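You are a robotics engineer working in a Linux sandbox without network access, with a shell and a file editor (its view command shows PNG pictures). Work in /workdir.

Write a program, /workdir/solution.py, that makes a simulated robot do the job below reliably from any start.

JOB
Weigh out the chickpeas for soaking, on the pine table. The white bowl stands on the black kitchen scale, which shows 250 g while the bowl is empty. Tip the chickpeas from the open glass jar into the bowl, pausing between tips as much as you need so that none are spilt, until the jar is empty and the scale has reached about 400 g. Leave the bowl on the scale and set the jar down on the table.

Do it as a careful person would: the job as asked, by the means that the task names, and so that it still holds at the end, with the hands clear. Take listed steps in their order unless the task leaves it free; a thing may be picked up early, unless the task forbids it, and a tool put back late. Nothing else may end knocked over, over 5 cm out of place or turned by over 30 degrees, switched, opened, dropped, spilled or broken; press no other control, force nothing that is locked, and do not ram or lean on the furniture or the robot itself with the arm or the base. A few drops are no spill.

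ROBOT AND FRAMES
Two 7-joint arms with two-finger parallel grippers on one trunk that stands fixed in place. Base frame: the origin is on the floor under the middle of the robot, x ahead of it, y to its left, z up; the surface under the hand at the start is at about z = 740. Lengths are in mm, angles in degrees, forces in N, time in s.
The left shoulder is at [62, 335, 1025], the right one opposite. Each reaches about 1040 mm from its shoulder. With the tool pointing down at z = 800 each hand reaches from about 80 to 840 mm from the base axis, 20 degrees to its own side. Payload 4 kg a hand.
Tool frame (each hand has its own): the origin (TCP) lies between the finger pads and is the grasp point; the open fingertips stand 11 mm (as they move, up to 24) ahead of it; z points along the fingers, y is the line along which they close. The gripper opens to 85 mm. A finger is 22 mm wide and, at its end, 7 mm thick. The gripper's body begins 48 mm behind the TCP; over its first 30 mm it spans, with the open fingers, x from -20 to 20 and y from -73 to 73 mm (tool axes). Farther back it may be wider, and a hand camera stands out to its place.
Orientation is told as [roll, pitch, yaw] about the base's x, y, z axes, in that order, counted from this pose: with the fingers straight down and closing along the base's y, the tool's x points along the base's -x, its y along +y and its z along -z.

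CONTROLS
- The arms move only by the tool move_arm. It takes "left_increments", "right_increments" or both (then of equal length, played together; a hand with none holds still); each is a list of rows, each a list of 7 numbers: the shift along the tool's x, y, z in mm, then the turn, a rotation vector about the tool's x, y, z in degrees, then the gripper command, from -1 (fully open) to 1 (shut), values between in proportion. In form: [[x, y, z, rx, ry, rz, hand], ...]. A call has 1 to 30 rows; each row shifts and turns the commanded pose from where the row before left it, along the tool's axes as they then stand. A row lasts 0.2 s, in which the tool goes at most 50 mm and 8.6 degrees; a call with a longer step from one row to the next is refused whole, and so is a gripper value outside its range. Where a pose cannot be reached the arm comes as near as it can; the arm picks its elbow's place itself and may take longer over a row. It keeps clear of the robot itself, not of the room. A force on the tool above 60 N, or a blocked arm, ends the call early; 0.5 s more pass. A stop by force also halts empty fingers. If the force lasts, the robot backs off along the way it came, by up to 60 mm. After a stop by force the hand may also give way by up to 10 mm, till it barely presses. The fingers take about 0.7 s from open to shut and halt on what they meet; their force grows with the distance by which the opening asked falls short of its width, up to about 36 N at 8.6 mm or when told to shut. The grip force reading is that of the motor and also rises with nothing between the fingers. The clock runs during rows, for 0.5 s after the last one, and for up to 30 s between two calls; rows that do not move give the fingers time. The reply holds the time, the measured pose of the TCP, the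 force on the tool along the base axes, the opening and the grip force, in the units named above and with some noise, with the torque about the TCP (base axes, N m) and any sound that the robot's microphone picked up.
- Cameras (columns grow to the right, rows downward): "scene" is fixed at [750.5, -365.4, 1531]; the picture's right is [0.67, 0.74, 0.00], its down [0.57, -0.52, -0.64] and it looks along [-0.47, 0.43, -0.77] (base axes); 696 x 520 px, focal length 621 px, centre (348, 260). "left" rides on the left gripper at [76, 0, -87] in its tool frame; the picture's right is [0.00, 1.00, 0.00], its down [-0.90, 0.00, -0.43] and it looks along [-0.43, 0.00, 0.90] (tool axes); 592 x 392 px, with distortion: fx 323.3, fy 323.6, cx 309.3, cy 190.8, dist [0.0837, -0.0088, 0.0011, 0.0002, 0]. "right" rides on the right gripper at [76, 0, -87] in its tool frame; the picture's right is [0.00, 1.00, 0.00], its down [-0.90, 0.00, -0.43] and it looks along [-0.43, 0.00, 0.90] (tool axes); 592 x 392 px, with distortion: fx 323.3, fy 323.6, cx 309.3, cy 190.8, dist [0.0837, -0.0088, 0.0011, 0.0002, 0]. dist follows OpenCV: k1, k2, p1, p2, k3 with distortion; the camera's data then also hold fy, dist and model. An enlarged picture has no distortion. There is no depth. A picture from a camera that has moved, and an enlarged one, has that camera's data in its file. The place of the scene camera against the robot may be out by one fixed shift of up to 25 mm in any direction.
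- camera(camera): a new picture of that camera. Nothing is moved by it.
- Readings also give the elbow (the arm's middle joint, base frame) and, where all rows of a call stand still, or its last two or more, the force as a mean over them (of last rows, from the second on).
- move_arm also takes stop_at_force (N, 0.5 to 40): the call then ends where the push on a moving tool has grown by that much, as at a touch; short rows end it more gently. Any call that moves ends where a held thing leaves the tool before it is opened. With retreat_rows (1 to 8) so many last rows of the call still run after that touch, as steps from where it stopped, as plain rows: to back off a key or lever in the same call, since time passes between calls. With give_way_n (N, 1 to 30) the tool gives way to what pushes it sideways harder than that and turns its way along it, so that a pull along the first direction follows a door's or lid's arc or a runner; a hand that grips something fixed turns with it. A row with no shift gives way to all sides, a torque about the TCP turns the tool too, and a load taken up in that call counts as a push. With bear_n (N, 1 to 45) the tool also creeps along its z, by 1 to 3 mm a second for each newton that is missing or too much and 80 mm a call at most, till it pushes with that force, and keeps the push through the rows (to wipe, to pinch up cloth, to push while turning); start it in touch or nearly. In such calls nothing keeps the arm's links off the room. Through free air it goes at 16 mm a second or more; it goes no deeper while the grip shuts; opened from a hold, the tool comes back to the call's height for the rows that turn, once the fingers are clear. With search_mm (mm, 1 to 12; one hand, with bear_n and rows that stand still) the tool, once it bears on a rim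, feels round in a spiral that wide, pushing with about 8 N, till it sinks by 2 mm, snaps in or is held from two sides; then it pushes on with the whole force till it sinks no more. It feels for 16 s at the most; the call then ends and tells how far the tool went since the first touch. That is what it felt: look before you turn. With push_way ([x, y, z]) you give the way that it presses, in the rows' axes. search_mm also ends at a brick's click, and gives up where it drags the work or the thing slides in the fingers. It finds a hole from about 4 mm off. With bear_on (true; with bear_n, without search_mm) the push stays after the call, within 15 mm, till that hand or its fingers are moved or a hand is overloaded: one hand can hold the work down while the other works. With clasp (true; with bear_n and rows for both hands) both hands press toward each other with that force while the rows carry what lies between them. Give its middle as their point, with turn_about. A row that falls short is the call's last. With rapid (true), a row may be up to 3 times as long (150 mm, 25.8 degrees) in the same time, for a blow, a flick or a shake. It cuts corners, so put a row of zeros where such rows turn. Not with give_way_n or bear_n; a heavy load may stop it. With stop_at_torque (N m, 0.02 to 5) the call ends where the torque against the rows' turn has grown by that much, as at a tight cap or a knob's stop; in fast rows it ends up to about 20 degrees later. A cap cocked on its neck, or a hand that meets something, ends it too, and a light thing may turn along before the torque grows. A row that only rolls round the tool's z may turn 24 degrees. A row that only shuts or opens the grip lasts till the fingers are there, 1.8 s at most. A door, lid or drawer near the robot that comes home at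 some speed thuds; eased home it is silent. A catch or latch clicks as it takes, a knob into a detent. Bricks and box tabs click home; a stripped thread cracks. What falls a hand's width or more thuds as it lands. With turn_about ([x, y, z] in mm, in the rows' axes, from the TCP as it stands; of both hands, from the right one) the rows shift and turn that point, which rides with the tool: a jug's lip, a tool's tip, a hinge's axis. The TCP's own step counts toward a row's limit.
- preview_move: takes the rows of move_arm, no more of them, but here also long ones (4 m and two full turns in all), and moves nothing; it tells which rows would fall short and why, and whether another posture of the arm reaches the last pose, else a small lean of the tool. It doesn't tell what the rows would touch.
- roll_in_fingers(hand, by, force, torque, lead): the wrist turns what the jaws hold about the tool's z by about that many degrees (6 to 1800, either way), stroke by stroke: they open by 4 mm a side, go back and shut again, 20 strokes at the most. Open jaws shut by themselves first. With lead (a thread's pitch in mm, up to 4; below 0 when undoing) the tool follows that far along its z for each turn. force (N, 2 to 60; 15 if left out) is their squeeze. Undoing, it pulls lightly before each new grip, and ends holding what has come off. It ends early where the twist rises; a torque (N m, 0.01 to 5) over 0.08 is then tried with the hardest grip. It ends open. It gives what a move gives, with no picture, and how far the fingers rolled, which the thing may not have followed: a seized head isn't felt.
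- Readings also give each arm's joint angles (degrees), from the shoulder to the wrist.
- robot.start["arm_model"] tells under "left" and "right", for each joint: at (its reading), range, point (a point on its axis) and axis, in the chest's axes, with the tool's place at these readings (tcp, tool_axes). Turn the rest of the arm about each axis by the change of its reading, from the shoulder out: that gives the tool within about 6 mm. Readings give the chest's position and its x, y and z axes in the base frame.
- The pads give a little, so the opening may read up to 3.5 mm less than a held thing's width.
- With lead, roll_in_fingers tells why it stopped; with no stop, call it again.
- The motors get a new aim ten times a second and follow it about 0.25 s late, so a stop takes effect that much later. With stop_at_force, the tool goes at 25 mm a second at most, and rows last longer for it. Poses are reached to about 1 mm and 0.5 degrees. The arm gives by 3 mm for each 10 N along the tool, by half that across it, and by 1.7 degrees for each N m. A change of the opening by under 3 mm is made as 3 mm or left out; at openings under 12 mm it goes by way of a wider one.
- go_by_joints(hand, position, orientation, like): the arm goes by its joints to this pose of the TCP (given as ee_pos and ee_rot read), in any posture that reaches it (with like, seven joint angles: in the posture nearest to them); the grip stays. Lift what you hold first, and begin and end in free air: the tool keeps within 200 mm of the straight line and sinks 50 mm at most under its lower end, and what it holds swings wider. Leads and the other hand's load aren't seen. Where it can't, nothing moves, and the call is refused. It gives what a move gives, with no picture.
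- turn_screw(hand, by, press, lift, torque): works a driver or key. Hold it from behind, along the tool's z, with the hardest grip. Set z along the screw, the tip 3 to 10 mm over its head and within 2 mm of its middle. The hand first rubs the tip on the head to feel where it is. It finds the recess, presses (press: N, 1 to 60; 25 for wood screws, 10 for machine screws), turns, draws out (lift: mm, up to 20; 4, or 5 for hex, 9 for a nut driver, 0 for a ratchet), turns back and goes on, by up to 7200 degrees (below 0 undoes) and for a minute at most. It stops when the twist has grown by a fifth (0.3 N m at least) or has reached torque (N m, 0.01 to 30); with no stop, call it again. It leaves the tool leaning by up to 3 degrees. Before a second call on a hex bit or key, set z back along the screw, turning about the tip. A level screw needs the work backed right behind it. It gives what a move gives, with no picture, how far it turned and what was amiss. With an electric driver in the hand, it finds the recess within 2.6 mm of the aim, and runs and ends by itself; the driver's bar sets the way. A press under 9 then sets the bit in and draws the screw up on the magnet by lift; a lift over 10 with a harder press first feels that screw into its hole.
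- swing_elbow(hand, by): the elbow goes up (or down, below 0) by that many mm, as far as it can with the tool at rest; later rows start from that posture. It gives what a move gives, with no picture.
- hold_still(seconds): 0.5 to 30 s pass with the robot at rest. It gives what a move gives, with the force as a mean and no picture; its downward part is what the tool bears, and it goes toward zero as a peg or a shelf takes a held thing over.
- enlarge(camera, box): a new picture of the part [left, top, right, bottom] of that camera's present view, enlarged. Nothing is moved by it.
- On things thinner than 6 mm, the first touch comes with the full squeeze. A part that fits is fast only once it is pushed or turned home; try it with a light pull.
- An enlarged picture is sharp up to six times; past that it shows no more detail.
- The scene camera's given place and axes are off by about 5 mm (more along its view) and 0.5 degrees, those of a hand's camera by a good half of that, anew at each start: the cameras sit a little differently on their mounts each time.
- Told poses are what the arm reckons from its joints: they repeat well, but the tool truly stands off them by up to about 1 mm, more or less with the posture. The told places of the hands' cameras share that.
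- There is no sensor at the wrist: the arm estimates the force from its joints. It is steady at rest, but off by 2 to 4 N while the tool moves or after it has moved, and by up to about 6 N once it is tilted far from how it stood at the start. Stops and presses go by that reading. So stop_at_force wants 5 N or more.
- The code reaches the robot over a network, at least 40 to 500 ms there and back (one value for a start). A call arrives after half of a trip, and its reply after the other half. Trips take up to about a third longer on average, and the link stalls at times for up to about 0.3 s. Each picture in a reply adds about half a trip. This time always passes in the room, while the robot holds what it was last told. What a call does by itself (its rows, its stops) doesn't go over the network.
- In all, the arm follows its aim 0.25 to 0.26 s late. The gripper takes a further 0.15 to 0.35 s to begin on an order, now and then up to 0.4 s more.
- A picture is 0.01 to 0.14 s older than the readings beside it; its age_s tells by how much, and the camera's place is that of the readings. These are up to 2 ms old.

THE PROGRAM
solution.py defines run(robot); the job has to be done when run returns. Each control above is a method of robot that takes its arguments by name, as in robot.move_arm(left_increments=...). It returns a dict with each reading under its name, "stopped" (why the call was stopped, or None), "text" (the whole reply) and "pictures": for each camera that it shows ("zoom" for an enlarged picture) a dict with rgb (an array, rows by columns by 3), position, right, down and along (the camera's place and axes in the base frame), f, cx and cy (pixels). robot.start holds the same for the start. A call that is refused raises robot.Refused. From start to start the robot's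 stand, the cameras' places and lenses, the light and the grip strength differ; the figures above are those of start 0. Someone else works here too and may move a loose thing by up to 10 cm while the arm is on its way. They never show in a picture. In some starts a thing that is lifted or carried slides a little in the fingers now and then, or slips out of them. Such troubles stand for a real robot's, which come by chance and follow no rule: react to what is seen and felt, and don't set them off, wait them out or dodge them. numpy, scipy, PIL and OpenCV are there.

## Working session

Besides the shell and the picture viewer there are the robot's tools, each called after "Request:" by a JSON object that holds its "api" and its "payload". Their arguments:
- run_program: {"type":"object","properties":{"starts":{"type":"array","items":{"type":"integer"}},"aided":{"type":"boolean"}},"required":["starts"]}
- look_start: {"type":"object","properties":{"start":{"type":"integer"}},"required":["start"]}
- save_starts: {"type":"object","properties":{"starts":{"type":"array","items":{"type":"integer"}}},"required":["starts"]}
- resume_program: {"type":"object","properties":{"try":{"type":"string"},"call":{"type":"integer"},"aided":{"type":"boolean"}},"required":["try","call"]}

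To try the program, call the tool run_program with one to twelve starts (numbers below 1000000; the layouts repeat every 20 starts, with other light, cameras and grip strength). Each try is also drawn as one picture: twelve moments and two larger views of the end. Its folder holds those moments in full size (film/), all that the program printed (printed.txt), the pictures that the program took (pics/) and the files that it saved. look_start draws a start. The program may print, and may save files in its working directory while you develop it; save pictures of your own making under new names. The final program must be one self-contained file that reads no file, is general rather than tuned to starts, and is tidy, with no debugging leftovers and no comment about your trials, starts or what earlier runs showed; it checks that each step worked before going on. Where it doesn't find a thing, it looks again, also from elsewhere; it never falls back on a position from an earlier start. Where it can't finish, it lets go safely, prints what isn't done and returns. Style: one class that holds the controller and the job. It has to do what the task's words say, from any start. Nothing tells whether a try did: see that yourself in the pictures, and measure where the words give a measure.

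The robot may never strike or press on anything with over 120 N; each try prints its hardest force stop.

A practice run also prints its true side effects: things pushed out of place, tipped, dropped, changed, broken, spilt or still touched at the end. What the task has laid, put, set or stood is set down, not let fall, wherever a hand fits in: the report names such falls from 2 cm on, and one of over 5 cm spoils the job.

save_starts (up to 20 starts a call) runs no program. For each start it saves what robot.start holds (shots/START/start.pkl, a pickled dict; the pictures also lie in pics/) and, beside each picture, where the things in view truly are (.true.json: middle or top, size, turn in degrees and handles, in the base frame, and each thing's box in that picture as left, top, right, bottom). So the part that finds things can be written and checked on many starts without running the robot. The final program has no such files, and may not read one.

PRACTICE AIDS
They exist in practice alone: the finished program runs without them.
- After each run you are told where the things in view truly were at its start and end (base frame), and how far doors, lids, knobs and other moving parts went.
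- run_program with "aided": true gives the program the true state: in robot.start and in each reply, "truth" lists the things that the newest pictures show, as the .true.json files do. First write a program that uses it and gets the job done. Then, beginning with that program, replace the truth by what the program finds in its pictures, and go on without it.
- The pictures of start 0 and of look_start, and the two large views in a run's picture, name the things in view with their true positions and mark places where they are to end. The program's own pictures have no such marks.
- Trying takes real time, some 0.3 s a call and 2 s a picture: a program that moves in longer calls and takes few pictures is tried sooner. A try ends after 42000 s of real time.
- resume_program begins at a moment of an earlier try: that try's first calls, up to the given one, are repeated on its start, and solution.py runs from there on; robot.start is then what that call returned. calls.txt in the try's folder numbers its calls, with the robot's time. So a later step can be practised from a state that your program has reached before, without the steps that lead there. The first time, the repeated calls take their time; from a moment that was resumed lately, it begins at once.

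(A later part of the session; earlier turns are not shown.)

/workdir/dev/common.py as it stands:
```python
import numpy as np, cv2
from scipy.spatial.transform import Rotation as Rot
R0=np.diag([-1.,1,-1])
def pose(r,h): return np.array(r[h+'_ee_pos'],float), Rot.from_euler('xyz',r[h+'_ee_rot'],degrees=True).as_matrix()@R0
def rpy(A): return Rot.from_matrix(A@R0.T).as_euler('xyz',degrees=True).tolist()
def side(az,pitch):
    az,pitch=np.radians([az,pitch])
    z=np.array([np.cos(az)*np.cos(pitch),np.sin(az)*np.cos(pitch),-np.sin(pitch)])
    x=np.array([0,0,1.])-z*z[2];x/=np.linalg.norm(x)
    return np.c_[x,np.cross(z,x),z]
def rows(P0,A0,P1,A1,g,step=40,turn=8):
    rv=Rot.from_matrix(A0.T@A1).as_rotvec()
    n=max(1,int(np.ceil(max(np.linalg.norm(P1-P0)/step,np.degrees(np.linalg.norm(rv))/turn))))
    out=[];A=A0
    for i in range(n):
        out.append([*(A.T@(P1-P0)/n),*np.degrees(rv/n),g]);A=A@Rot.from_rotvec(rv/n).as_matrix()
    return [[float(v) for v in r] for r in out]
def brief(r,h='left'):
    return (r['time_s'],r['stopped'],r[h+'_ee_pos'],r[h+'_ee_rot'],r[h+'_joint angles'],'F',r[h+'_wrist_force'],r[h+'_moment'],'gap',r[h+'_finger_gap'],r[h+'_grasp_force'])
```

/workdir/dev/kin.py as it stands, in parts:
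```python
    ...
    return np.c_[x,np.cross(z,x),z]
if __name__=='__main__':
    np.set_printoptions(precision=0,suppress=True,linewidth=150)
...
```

View /tmp/a.png

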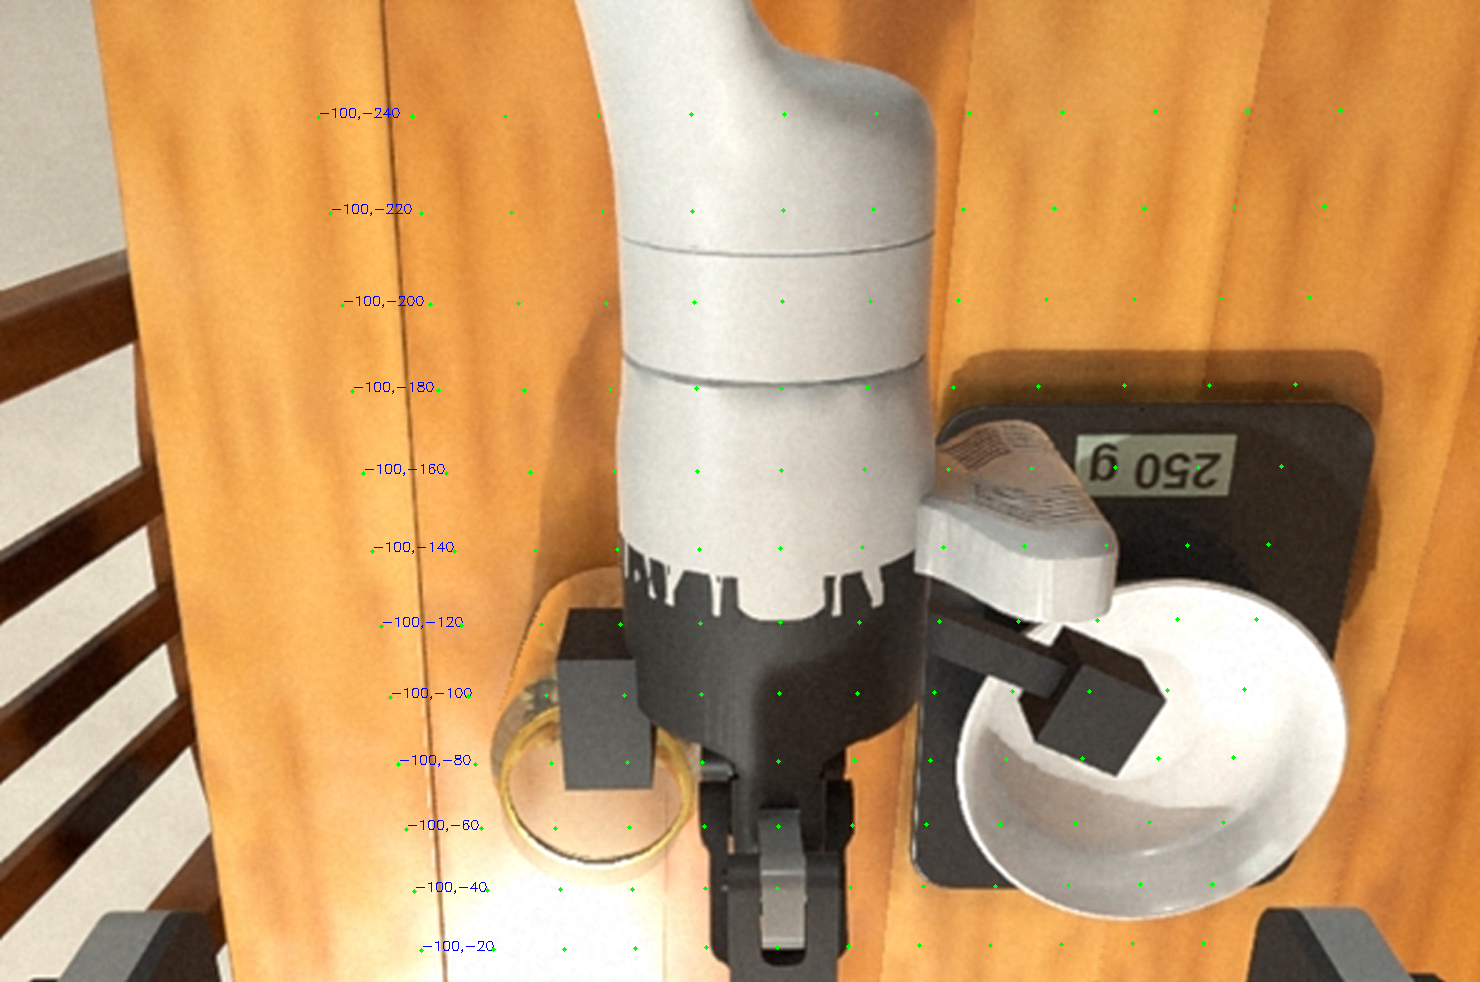

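View /tmp/b.png

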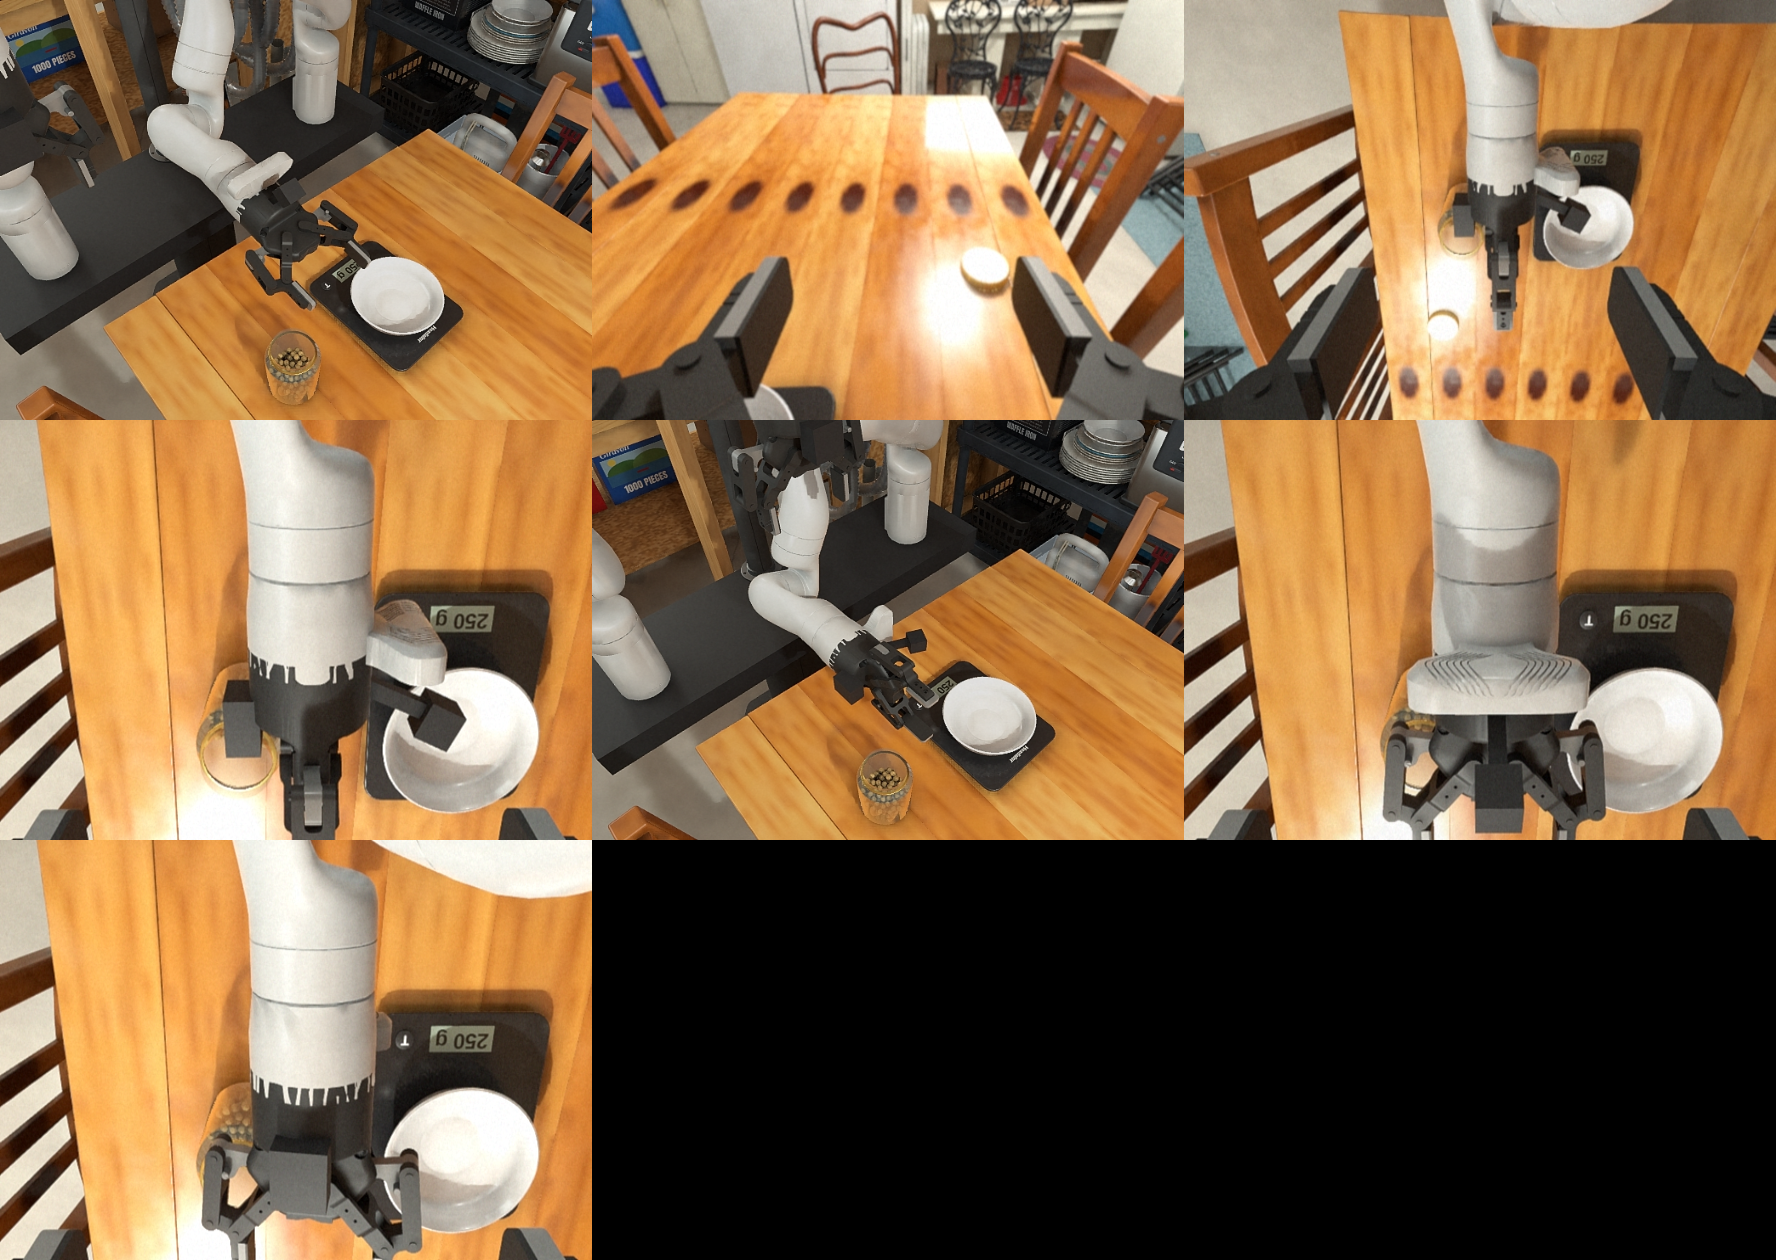

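```bash
cd /workdir; cat dev/common.py > solution.py; cat >> solution.py <<'EOF'
Z=np.array([0,0,1.])
def rot(v,deg): return Rot.from_rotvec(np.array(v,float)*np.radians(deg)).as_matrix()
def run(robot):
    r=robot.start
    cmd={h:pose(r,h) for h in ('left','right')}
    def T(): return {t['name']:t for t in r['truth']}
    def path(h,ps,g,step=40,turn=8,hold=0,**k):
        nonlocal r
        rs=[]
        for P,A in ps:
            rs+=rows(*cmd[h],np.array(P,float),A,g,step,turn);cmd[h]=(np.array(P,float),A)
        rs+=[[0,0,0,0,0,0,g]]*hold
        for i in range(0,len(rs),30):
            r=robot.move_arm(**{h+'_increments':rs[i:i+30]},**k)
        P,A=pose(r,h)
        print(brief(r,h),'err',(P-cmd[h][0]).round(1),np.degrees(Rot.from_matrix(A@cmd[h][1].T).as_rotvec()).round(1))
        t=T()
        print('    ',[(n[-4:],t[n]['centre'],t[n]['tilt']) for n in ('chickpea jar','bowl') if n in t],[n for n in t],[l for l in r['text'].split('\n') if not l.startswith(('left_','right_','chest','time'))])
    t=T(); J=np.array(t['chickpea jar']['centre']); B=np.array(t['bowl']['centre']); B[2]=805
    path('right',[([520,J[1]-110,1150],R0)],-1)
    A=side(0,8); h=A[:,2]*[1,1,0]; h/=np.linalg.norm(h)
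    G=np.array([J[0],J[1],740+57.])-4*h
    r=robot.go_by_joints(hand='left',position=(G-90*h+120*Z).tolist(),orientation=rpy(A),like=[62,68,0,105,-55,-80,10]); print(brief(r))
    cmd['left']=(G-90*h+120*Z,A)
    robot.camera(camera='left')
    path('left',[(G-90*h,A)],-1,hold=2)
    r=robot.camera(camera='left'); print(r['truth'])
    J=np.array(T()['chickpea jar']['centre']);G=np.array([J[0],J[1],740+57.])-4*h
    path('left',[(G-50*h,A)],-1,hold=2)
    robot.camera(camera='left')
    path('left',[(G,A)],-1,step=8,hold=2)
    robot.camera(camera='left');robot.camera(camera='right')
    path('left',[(G,A)],1,hold=4)
    robot.camera(camera='left')
    path('left',[(G+20*Z,A)],1,step=5,hold=2)
    robot.camera(camera='left')
    foot=A.T@(np.array([J[0],J[1],740])-G); ax=A.T@Z
    def pour(th,lip,az=95,spin=12):
        d=np.array([np.cos(np.radians(az)),np.sin(np.radians(az)),0])
        Rk=rot(np.cross(Z,d),th); Aa=Rk@side(az-90+spin,8)
        return lip-Rk@(34*d)-Aa@(foot+128*ax),Aa
    d=np.array([np.cos(np.radians(95)),np.sin(np.radians(95)),0])
    def lip(th):
        return B+d*np.interp(th,[0,50,80,100,140],[-95,-50,-28,-25,-20])+Z*np.interp(th,[0,50,70,90,110,140],[90,68,38,14,8,8])
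    path('left',[pour(th,lip(th)) for th in range(0,61,10)],1,step=12,turn=4,hold=2)
    def look():
        robot.enlarge(camera='scene',box=[330,270,570,450]);robot.camera(camera='left');robot.camera(camera='right')
    look()
    for th in range(70,146,5):
        path('left',[pour(th,lip(th))],1,step=5,turn=0.7,hold=4)
        look()
    path('left',[pour(th,lip(th)) for th in range(140,-1,-10)],1,step=20,turn=6,hold=2)
    path('left',[(G+20*Z,A)],1,step=20)
    path('left',[(G,A)],1,step=4)
    path('left',[(G,A)],-1,hold=4)
    path('left',[(G-90*h,A)],-1,step=10)
    look()
EOF
```

```text
(no output)
```

Request:
{"api": "run_program", "payload": {"starts": [0], "aided": true}}

```text
start 0: the program ran to its end; ended at 108 s after 91 calls; force stops 0; side effects: none; picture: runs/004_start0/film.png
truly, at the start (base frame, mm): chickpea jar middle [530.0, -160.0, 804.0], turned -90.0 degrees; bowl middle [548.0, 50.0, 781.0], turned -90.0 degrees; kitchen scale tare button middle [444.0, -5.0, 759.0], slid to -0.0 (shut 0.0, open 2.0); kitchen scale middle [530.0, 50.0, 749.0], turned -90.0 degrees
truly, at the end (base frame, mm): chickpea jar middle [532.0, -161.0, 804.0], turned -79.0 degrees; bowl middle [548.0, 50.0, 781.0], turned -90.0 degrees; kitchen scale tare button middle [444.0, -5.0, 759.0], slid to -0.0 (shut 0.0, open 2.0); kitchen scale middle [530.0, 50.0, 749.0], turned -90.0 degrees; lid middle [800.0, -220.0, 747.0], turned -90.0 degrees; pine chair middle [583.0, -227.0, 471.0], turned 179.0 degrees
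truly, parts that move: kitchen scale tare button slides from 0 (shut) to 2 (open) mm: -0 at the start, -0 to -0 on the way, -0 at the end
ap', 78.8, 34.7) err [ 0.7  0.3 -0.3] [-0.6 -0.4  0.1]
     [(' jar', [551.0, 19.0, 889.0], 145), ('bowl', [548.0, 50.0, 781.0], 0)] ['chickpea jar', 'bowl', 'kitchen scale', 'kitchen scale tare button', 'lid'] ["left joints allow a turn about the tool's z of: [320.0, -40.0]"]
(98.7, None, [555.9, -80.0, 824.9], [8.2, 82.1, -154.7], [67.4, 72.7, -0.7, 81.4, -88.3, -81.3, 25.0], 'F', [-2.6, -1.8, 2.1], [-0.33, 0.43, -0.27], 'gap', 78.0, 31.3) err [ 0.5 -0.3  0.9] [-1.  -0.5  0.2]
     [(' jar', [558.0, -79.0, 828.0], 2), ('bowl', [548.0, 50.0, 781.0], 0)] ['chickpea jar', 'bowl', 'kitchen scale tare button', 'kitchen scale', 'lid', 'pine chair'] ["left joints allow a turn about the tool's z of: [150.0, -200.0]"]
(100.4, None, [526.6, -160.4, 818.7], [5.5, 82.5, -174.3], [72.0, 72.5, 0.3, 86.0, -76.1, -76.3, 20.2], 'F', [-1.2, -1.5, 3.2], [-0.08, 0.85, -0.35], 'gap', 78.0, 30.9) err [ 0.6 -0.4  1.7] [-0.7 -0.5  0.3]
     [(' jar', [529.0, -161.0, 821.0], 2), ('bowl', [548.0, 50.0, 781.0], 0)] ['chickpea jar', 'bowl', 'kitchen scale tare button', 'kitchen scale', 'lid', 'pine chair'] ["left joints allow a turn about the tool's z of: [150.0, -220.0]"]
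(102.0, None, [527.8, -161.2, 802.4], [5.1, 82.4, -174.5], [72.0, 74.6, 0.4, 84.5, -76.0, -76.2, 19.7], 'F', [-1.5, -0.4, 9.5], [-0.06, 1.18, -0.32], 'gap', 78.0, 30.2) err [ 1.8 -1.2  5.4] [-0.7 -0.4  0.4]
     [(' jar', [530.0, -161.0, 805.0], 2), ('bowl', [548.0, 50.0, 781.0], 0)] ['chickpea jar', 'bowl', 'kitchen scale tare button', 'kitchen scale', 'lid', 'pine chair'] ["left joints allow a turn about the tool's z of: [150.0, -230.0]"]
(104.9, None, [527.8, -161.1, 802.3], [5.3, 82.4, -174.4], [72.0, 74.6, 0.4, 84.5, -76.0, -76.3, 19.6], 'F', [-0.4, -1.5, 5.3], [-0.17, 0.96, -0.33], 'gap', 85.2, 0.0) err [ 1.8 -1.1  5.3] [-0.7 -0.4  0.3]
     [(' jar', [532.0, -161.0, 804.0], 0), ('bowl', [548.0, 50.0, 781.0], 0)] ['chickpea jar', 'bowl', 'kitchen scale tare button', 'kitchen scale', 'lid', 'pine chair'] ["left joints allow a turn about the tool's z of: [150.0, -230.0]"]
(107.4, None, [437.7, -161.7, 798.6], [5.6, 82.4, -174.2], [79.7, 74.3, -3.2, 88.6, -82.5, -83.0, 16.8], 'F', [-2.3, -1.8, 2.7], [-0.05, 0.52, -0.33], 'gap', 85.2, 0.1) err [ 1.7 -1.7  1.6] [-0.7 -0.4  0.3]
     [(' jar', [532.0, -161.0, 804.0], 0), ('bowl', [548.0, 50.0, 781.0], 0)] ['chickpea jar', 'bowl', 'kitchen scale tare button', 'kitchen scale', 'lid', 'pine chair'] ["left joints allow a turn about the tool's z of: [150.0, -190.0]"]
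```

```bash
cd /workdir; grep -v "^\[{" runs/004_start0/printed.txt | sed -e "s/\['chickpea jar'.*//" | cut -c1-260 | head -60; ls runs/004_start0/pics/*.png | xargs -n1 basename | tr '\n' ' '
cat > dev/mont.py <<'EOF'
import sys,cv2,numpy as np,glob,os
def mont(fs,out,cols=4,w=460,crop=None):
    ims=[]
    for f in fs:
        i=cv2.imread(f)
        if crop: i=i[crop[1]:crop[3],crop[0]:crop[2]]
        hh=int(w*i.shape[0]/i.shape[1]) if not ims else ims[0].shape[0]
        i=cv2.resize(i,(w,hh),interpolation=cv2.INTER_AREA); cv2.putText(i,'/'.join(f.split('/')[-3::2])[:-4],(4,16),0,0.5,(255,0,255),1); ims.append(i)
    while len(ims)%cols: ims.append(ims[0]*0)
    cv2.imwrite(out,np.vstack([np.hstack(ims[i:i+cols]) for i in range(0,len(ims),cols)]))
if __name__=='__main__':
    mont(sys.argv[4:],sys.argv[1],int(sys.argv[2]),int(sys.argv[3]))
EOF
python3 dev/mont.py /tmp/a.png 4 440 runs/004_start0/pics/*zoom.png; python3 dev/mont.py /tmp/b.png 4 440 runs/004_start0/pics/*left.png
```

```text
(1.6, None, [519.5, -269.5, 1149.3], [0.1, 0.1, -0.1], [148.5, -39.0, 94.1, 62.8, 41.3, 108.4, 142.2], 'F', [-0.3, -1.0, 1.1], [0.12, -0.1, 0.18], 'gap', 85.2, 0.1) err [-0.5  0.5 -0.7] [ 0.1  0.1 -0.1]
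     [(' jar', [530.0, -160.0, 804.0], 0), ('bowl', [548.0, 50.0, 781.0], 0)] 
(11.2, None, [435.8, -159.9, 916.7], [0.3, 82.0, -179.8], [73.7, 59.8, -12.9, 95.6, -79.9, -88.5, 26.7], 'F', [-0.7, -1.8, 3.2], [-0.28, 0.49, -0.45], 'gap', 85.2, 0.1)
(13.1, None, [436.6, -159.7, 797.4], [0.3, 82.0, -179.7], [74.7, 74.9, -11.1, 89.2, -77.4, -89.0, 18.0], 'F', [-1.3, -1.8, 3.1], [-0.07, 0.66, -0.33], 'gap', 85.2, 0.0) err [0.6 0.3 0.4] [-0. -0.  0.]
     [(' jar', [530.0, -160.0, 804.0], 0), ('bowl', [548.0, 50.0, 781.0], 0)] 
(14.5, None, [476.5, -159.9, 797.0], [0.3, 82.0, -179.8], [71.5, 74.9, -9.2, 87.7, -74.5, -85.7, 19.3], 'F', [-2.0, -0.6, 2.9], [-0.19, 0.59, -0.49], 'gap', 85.2, 0.1) err [0.5 0.1 0. ] [-0.  -0.  -0.1]
     [(' jar', [530.0, -160.0, 804.0], 0), ('bowl', [548.0, 50.0, 781.0], 0)] 
(17.2, None, [526.5, -159.7, 797.0], [0.3, 82.0, -179.8], [67.6, 75.2, -6.9, 84.9, -71.2, -81.4, 21.2], 'F', [-1.4, -2.0, 3.9], [-0.12, 0.66, -0.25], 'gap', 85.2, 0.1) err [0.5 0.3 0. ] [-0.  -0.  -0.1]
     [(' jar', [530.0, -160.0, 804.0], 0), ('bowl', [548.0, 50.0, 781.0], 0)] 
(19.8, None, [526.3, -159.9, 797.2], [0.4, 82.0, -179.7], [67.6, 75.2, -6.9, 84.9, -71.2, -81.4, 21.2], 'F', [-1.6, -1.8, 3.9], [-0.06, 0.59, -0.24], 'gap', 79.2, 35.9) err [0.3 0.1 0.2] [-0.1 -0.  -0.1]
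     [(' jar', [530.0, -160.0, 804.0], 0), ('bowl', [548.0, 50.0, 781.0], 0)] 
(21.9, None, [526.1, -159.7, 817.4], [0.4, 81.9, -179.8], [67.5, 72.6, -7.0, 86.4, -71.6, -81.2, 22.3], 'F', [-0.8, -0.6, -0.4], [-0.11, 0.67, -0.63], 'gap', 79.2, 35.7) err [0.1 0.3 0.4] [-0.1  0.1 -0.2]
     [(' jar', [530.0, -160.0, 824.0], 0), ('bowl', [548.0, 50.0, 781.0], 0)] 
(28.4, None, [554.7, -71.2, 853.1], [73.7, 28.0, -93.8], [56.5, 62.3, -13.0, 100.7, -69.4, -79.6, -40.0], 'F', [-3.5, -2.0, 0.9], [-0.13, 0.55, -0.21], 'gap', 79.2, 35.5) err [0.  0.2 0.4] [-0.  -0.   0.1]
     [(' jar', [558.0, -68.0, 854.0], 60), ('bowl', [548.0, 50.0, 781.0], 0)] 
(33.5, None, [554.0, -63.8, 851.6], [75.4, 18.1, -93.2], [54.4, 62.3, -14.3, 104.5, -64.7, -81.3, -52.9], 'F', [-2.0, -1.6, -0.5], [0.01, 0.33, -0.24], 'gap', 78.8, 34.2) err [-0.   0.1  0.2] [-0.1 -0.1  0. ]
     [(' jar', [557.0, -61.0, 852.0], 70), ('bowl', [548.0, 50.0, 781.0], 0)] 
(37.3, None, [553.6, -59.1, 851.6], [76.2, 13.4, -93.1], [53.6, 62.3, -14.5, 106.4, -62.5, -82.1, -59.2], 'F', [-1.3, -3.0, -0.6], [0.02, 0.41, -0.01], 'gap', 78.8, 34.0) err [-0.   0.1 -0.7] [ 0.2 -0.2 -0.1]
     [(' jar', [557.0, -57.0, 852.0], 74), ('bowl', [548.0, 50.0, 781.0], 0)] 
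(41.1, None, [553.0, -53.9, 852.5], [76.8, 8.1, -93.0], [52.6, 62.2, -14.9, 108.6, -60.1, -83.1, -66.2], 'F', [-2.6, -2.5, -0.2], [-0.11, 0.55, -0.28], 'gap', 78.8, 34.6) err [-0.2  0.  -0.5] [-0.2 -0.  -0.1]
     [(' jar', [556.0, -51.0, 852.0], 80), ('bowl', [548.0, 50.0, 781.0], 0)] 
(44.9, None, [552.3, -50.7, 853.3], [77.5, 3.3, -92.9], [51.9, 62.5, -15.2, 110.0, -58.2, -84.5, -72.2], 'F', [-3.2, -2.1, 0.6], [-0.17, 0.6, -0.31], 'gap', 78.8, 34.4) err [-0.6  0.3 -0.2] [ 0.  -0.1 -0.1]
     [(' jar', [555.0, -48.0, 853.0], 84), ('bowl', [548.0, 50.0, 781.0], 0)] 
(48.7, None, [551.8, -46.8, 853.9], [78.3, -2.0, -92.9], [51.0, 62.8, -15.6, 111.6, -55.9, -86.1, -78.8], 'F', [-2.0, -1.0, -0.4], [-0.19, 0.67, -0.52], 'gap', 78.8, 34.1) err [-0.8  0.7  0.1] [-0.4 -0.2 -0.1]
     [(' jar', [555.0, -44.0, 853.0], 90), ('bowl', [548.0, 50.0, 781.0], 0)] 
(52.5, None, [551.2, -43.5, 858.1], [79.1, -6.7, -93.0], [50.2, 62.8, -16.0, 113.2, -54.2, -87.8, -84.4], 'F', [-0.6, -2.2, -0.2], [-0.08, 0.64, -0.29], 'gap', 78.8, 34.2) err [-1.  -0.1 -0.3] [-0.1 -0.3 -0.1]
     [(' jar', [554.0, -41.0, 858.0], 95), ('bowl', [548.0, 50.0, 781.0], 0)] 
(56.3, None, [550.8, -38.3, 862.7], [79.6, -11.8, -93.1], [49.0, 62.7, -16.5, 114.9, -52.2, -89.3, -90.3], 'F', [-1.4, -1.4, -1.3], [-0.12, 0.49, -0.38], 'gap', 78.8, 33.9) err [-1.   0.6  0.1] [-0.2 -0.1 -0.1]
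     [(' jar', [554.0, -36.0, 862.0], 100), ('bowl', [548.0, 50.0, 781.0], 0)] 
(60.0, None, [549.6, -33.1, 866.0], [80.4, -16.7, -93.3], [48.1, 63.0, -16.9, 116.5, -50.5, -91.4, -96.1], 'F', [-0.7, -3.4, -0.9], [-0.08, 0.57, -0.07], 'gap', 78.8, 34.4) err [-1.8  0.9 -0.5] [-0.2 -0.2 -0.1]
     [(' jar', [553.0, -31.0, 865.0], 105), ('bowl', [548.0, 50.0, 781.0], 0)] 
(63.8, None, [549.8, -27.7, 869.6], [81.4, -21.8, -93.5], [47.2, 63.6, -17.3, 117.8, -48.8, -93.8, -102.1], 'F', [-3.1, -0.8, -0.9], [-0.13, 0.4, -0.37], 'gap', 78.8, 34.2) err [-1.1  0.9 -0.4] [-0.4 -0.4  0.1]
     [(' jar', [553.0, -26.0, 868.0], 110), ('bowl', [548.0, 50.0, 781.0], 0)] 
(67.7, None, [549.6, -21.7, 874.6], [82.0, -26.6, -93.7], [46.0, 63.6, -17.8, 119.4, -47.2, -95.8, -107.4], 'F', [-1.5, -0.4, -0.9], [-0.13, 0.49, -0.49], 'gap', 78.8, 33.8) err [-0.8  1.1  0. ] [-0.2 -0.2  0.1]
     [(' jar', [553.0, -20.0, 873.0], 115), ('bowl', [548.0, 50.0, 781.0], 0)] 
(71.5, None, [549.0, -16.0, 878.9], [83.3, -31.8, -94.4], [45.0, 64.3, -18.1, 120.6, -45.5, -98.6, -113.2], 'F', [-1.3, -2.5, 0.6], [-0.02, 0.75, -0.23], 'gap', 78.8, 34.0) err [-0.9  0.7  0.2] [-0.5 -0.5  0.1]
     [(' jar', [552.0, -14.0, 877.0], 120), ('bowl', [548.0, 50.0, 781.0], 0)] 
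(75.3, None, [548.7, -9.2, 882.5], [84.2, -36.9, -94.9], [43.8, 64.9, -18.6, 122.0, -43.9, -101.0, -118.8], 'F', [-1.3, -2.9, 1.2], [-0.02, 0.75, -0.18], 'gap', 78.8, 34.0) err [-0.6  1.   0.2] [-0.7 -0.4  0.1]
     [(' jar', [552.0, -8.0, 881.0], 125), ('bowl', [548.0, 50.0, 781.0], 0)] 
(79.1, None, [548.4, -2.6, 885.9], [85.2, -41.6, -95.5], [42.6, 65.5, -19.1, 123.1, -42.5, -103.5, -123.8], 'F', [-2.7, -3.0, 1.1], [-0.08, 0.73, -0.19], 'gap', 78.8, 34.0) err [-0.3  0.8  0.6] [-0.4 -0.3  0.2]
     [(' jar', [552.0, -1.0, 884.0], 130), ('bowl', [548.0, 50.0, 781.0], 0)] 
(82.9, None, [548.0, 3.9, 887.6], [86.6, -46.5, -96.5], [44.8, 65.6, -15.2, 124.0, -42.9, -103.5, -132.4], 'F', [-1.7, -2.4, 0.6], [-0.07, 0.68, -0.19], 'gap', 78.8, 33.3) err [-0.1  0.3 -0.2] [-0.4 -0.3  0.2]
     [(' jar', [551.0, 5.0, 886.0], 135), ('bowl', [548.0, 50.0, 781.0], 0)] 
(86.7, None, [547.8, 11.0, 890.1], [88.4, -51.4, -97.9], [46.5, 65.9, -11.9, 125.0, -43.2, -104.1, -140.5], 'F', [-2.3, -2.5, 1.3], [-0.2, 0.69, -0.27], 'gap', 78.8, 33.6) err [0.3 0.1 0.3] [-0.5 -0.4  0.2]
     [(' jar', [551.0, 12.0, 888.0], 140), ('bowl', [548.0, 50.0, 781.0], 0)] 
(90.4, None, [547.6, 17.9, 890.8], [90.4, -56.4, -99.6], [45.2, 67.2, -12.5, 125.7, -42.1, -107.1, -146.0], 'F', [-2.8, -2.3, 1.3], [-0.2, 0.93, -0.34], 'gap', 78.8, 34.7) err [ 0.7  0.3 -0.3] [-0.6 -0.4  0.1]
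     [(' jar', [551.0, 19.0, 889.0], 145), ('bowl', [548.0, 50.0, 781.0], 0)] 
(98.7, None, [555.9, -80.0, 824.9], [8.2, 82.1, -154.7], [67.4, 72.7, -0.7, 81.4, -88.3, -81.3, 25.0], 'F', [-2.6, -1.8, 2.1], [-0.33, 0.43, -0.27], 'gap', 78.0, 31.3) err [ 0.5 -0.3  0.9] [-1.  -0.5  0.2]
     [(' jar', [558.0, -79.0, 828.0], 2), ('bowl', [548.0, 50.0, 781.0], 0)] 
(100.4, None, [526.6, -160.4, 818.7], [5.5, 82.5, -174.3], [72.0, 72.5, 0.3, 86.0, -76.1, -76.3, 20.2], 'F', [-1.2, -1.5, 3.2], [-0.08, 0.85, -0.35], 'gap', 78.0, 30.9) err [ 0.6 -0.4  1.7] [-0.7 -0.5  0.3]
     [(' jar', [529.0, -161.0, 821.0], 2), ('bowl', [548.0, 50.0, 781.0], 0)] 
(102.0, None, [527.8, -161.2, 802.4], [5.1, 82.4, -174.5], [72.0, 74.6, 0.4, 84.5, -76.0, -76.2, 19.7], 'F', [-1.5, -0.4, 9.5], [-0.06, 1.18, -0.32], 'gap', 78.0, 30.2) err [ 1.8 -1.2  5.4] [-0.7 -0.4  0.4]
     [(' jar', [530.0, -161.0, 805.0], 2), ('bowl', [548.0, 50.0, 781.0], 0)] 
(104.9, None, [527.8, -161.1, 802.3], [5.3, 82.4, -174.4], [72.0, 74.6, 0.4, 84.5, -76.0, -76.3, 19.6], 'F', [-0.4, -1.5, 5.3], [-0.17, 0.96, -0.33], 'gap', 85.2, 0.0) err [ 1.8 -1.1  5.3] [-0.7 -0.4  0.3]
     [(' jar', [532.0, -161.0, 804.0], 0), ('bowl', [548.0, 50.0, 781.0], 0)] 
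(107.4, None, [437.7, -161.7, 798.6], [5.6, 82.4, -174.2], [79.7, 74.3, -3.2, 88.6, -82.5, -83.0, 16.8], 'F', [-2.3, -1.8, 2.7], [-0.05, 0.52, -0.33], 'gap', 85.2, 0.1) err [ 1.7 -1.7  1.6] [-0.7 -0.4  0.3]
     [(' jar', [532.0, -161.0, 804.0], 0), ('bowl', [548.0, 50.0, 781.0], 0)] 
000_left.png 000_right.png 000_scene.png 004_left.png 006_left.png 008_left.png 011_left.png 012_right.png 014_left.png 016_left.png 019_zoom.png 020_left.png 021_right.png 024_zoom.png 025_left.png 026_right.png 028_zoom.png 029_left.png 030_right.png 033_zoom.png 034_left.png 035_right.png 037_zoom.png 038_left.png 039_right.png 042_zoom.png 043_left.png 044_right.png 046_zoom.png 047_left.png 048_right.png 051_zoom.png 052_left.png 053_right.png 055_zoom.png 056_left.png 057_right.png 060_zoom.png 061_left.png 062_right.png 064_zoom.png 065_left.png 066_right.png 069_zoom.png 070_left.png 071_right.png 073_zoom.png 074_left.png 075_right.png 078_zoom.png 079_left.png 080_right.png 082_zoom.png 083_left.png 084_right.png 087_zoom.png 088_left.png 089_right.png 091_zoom.png 092_left.png 093_right.png 102_zoom.png 103_left.png 104_right.png 
```

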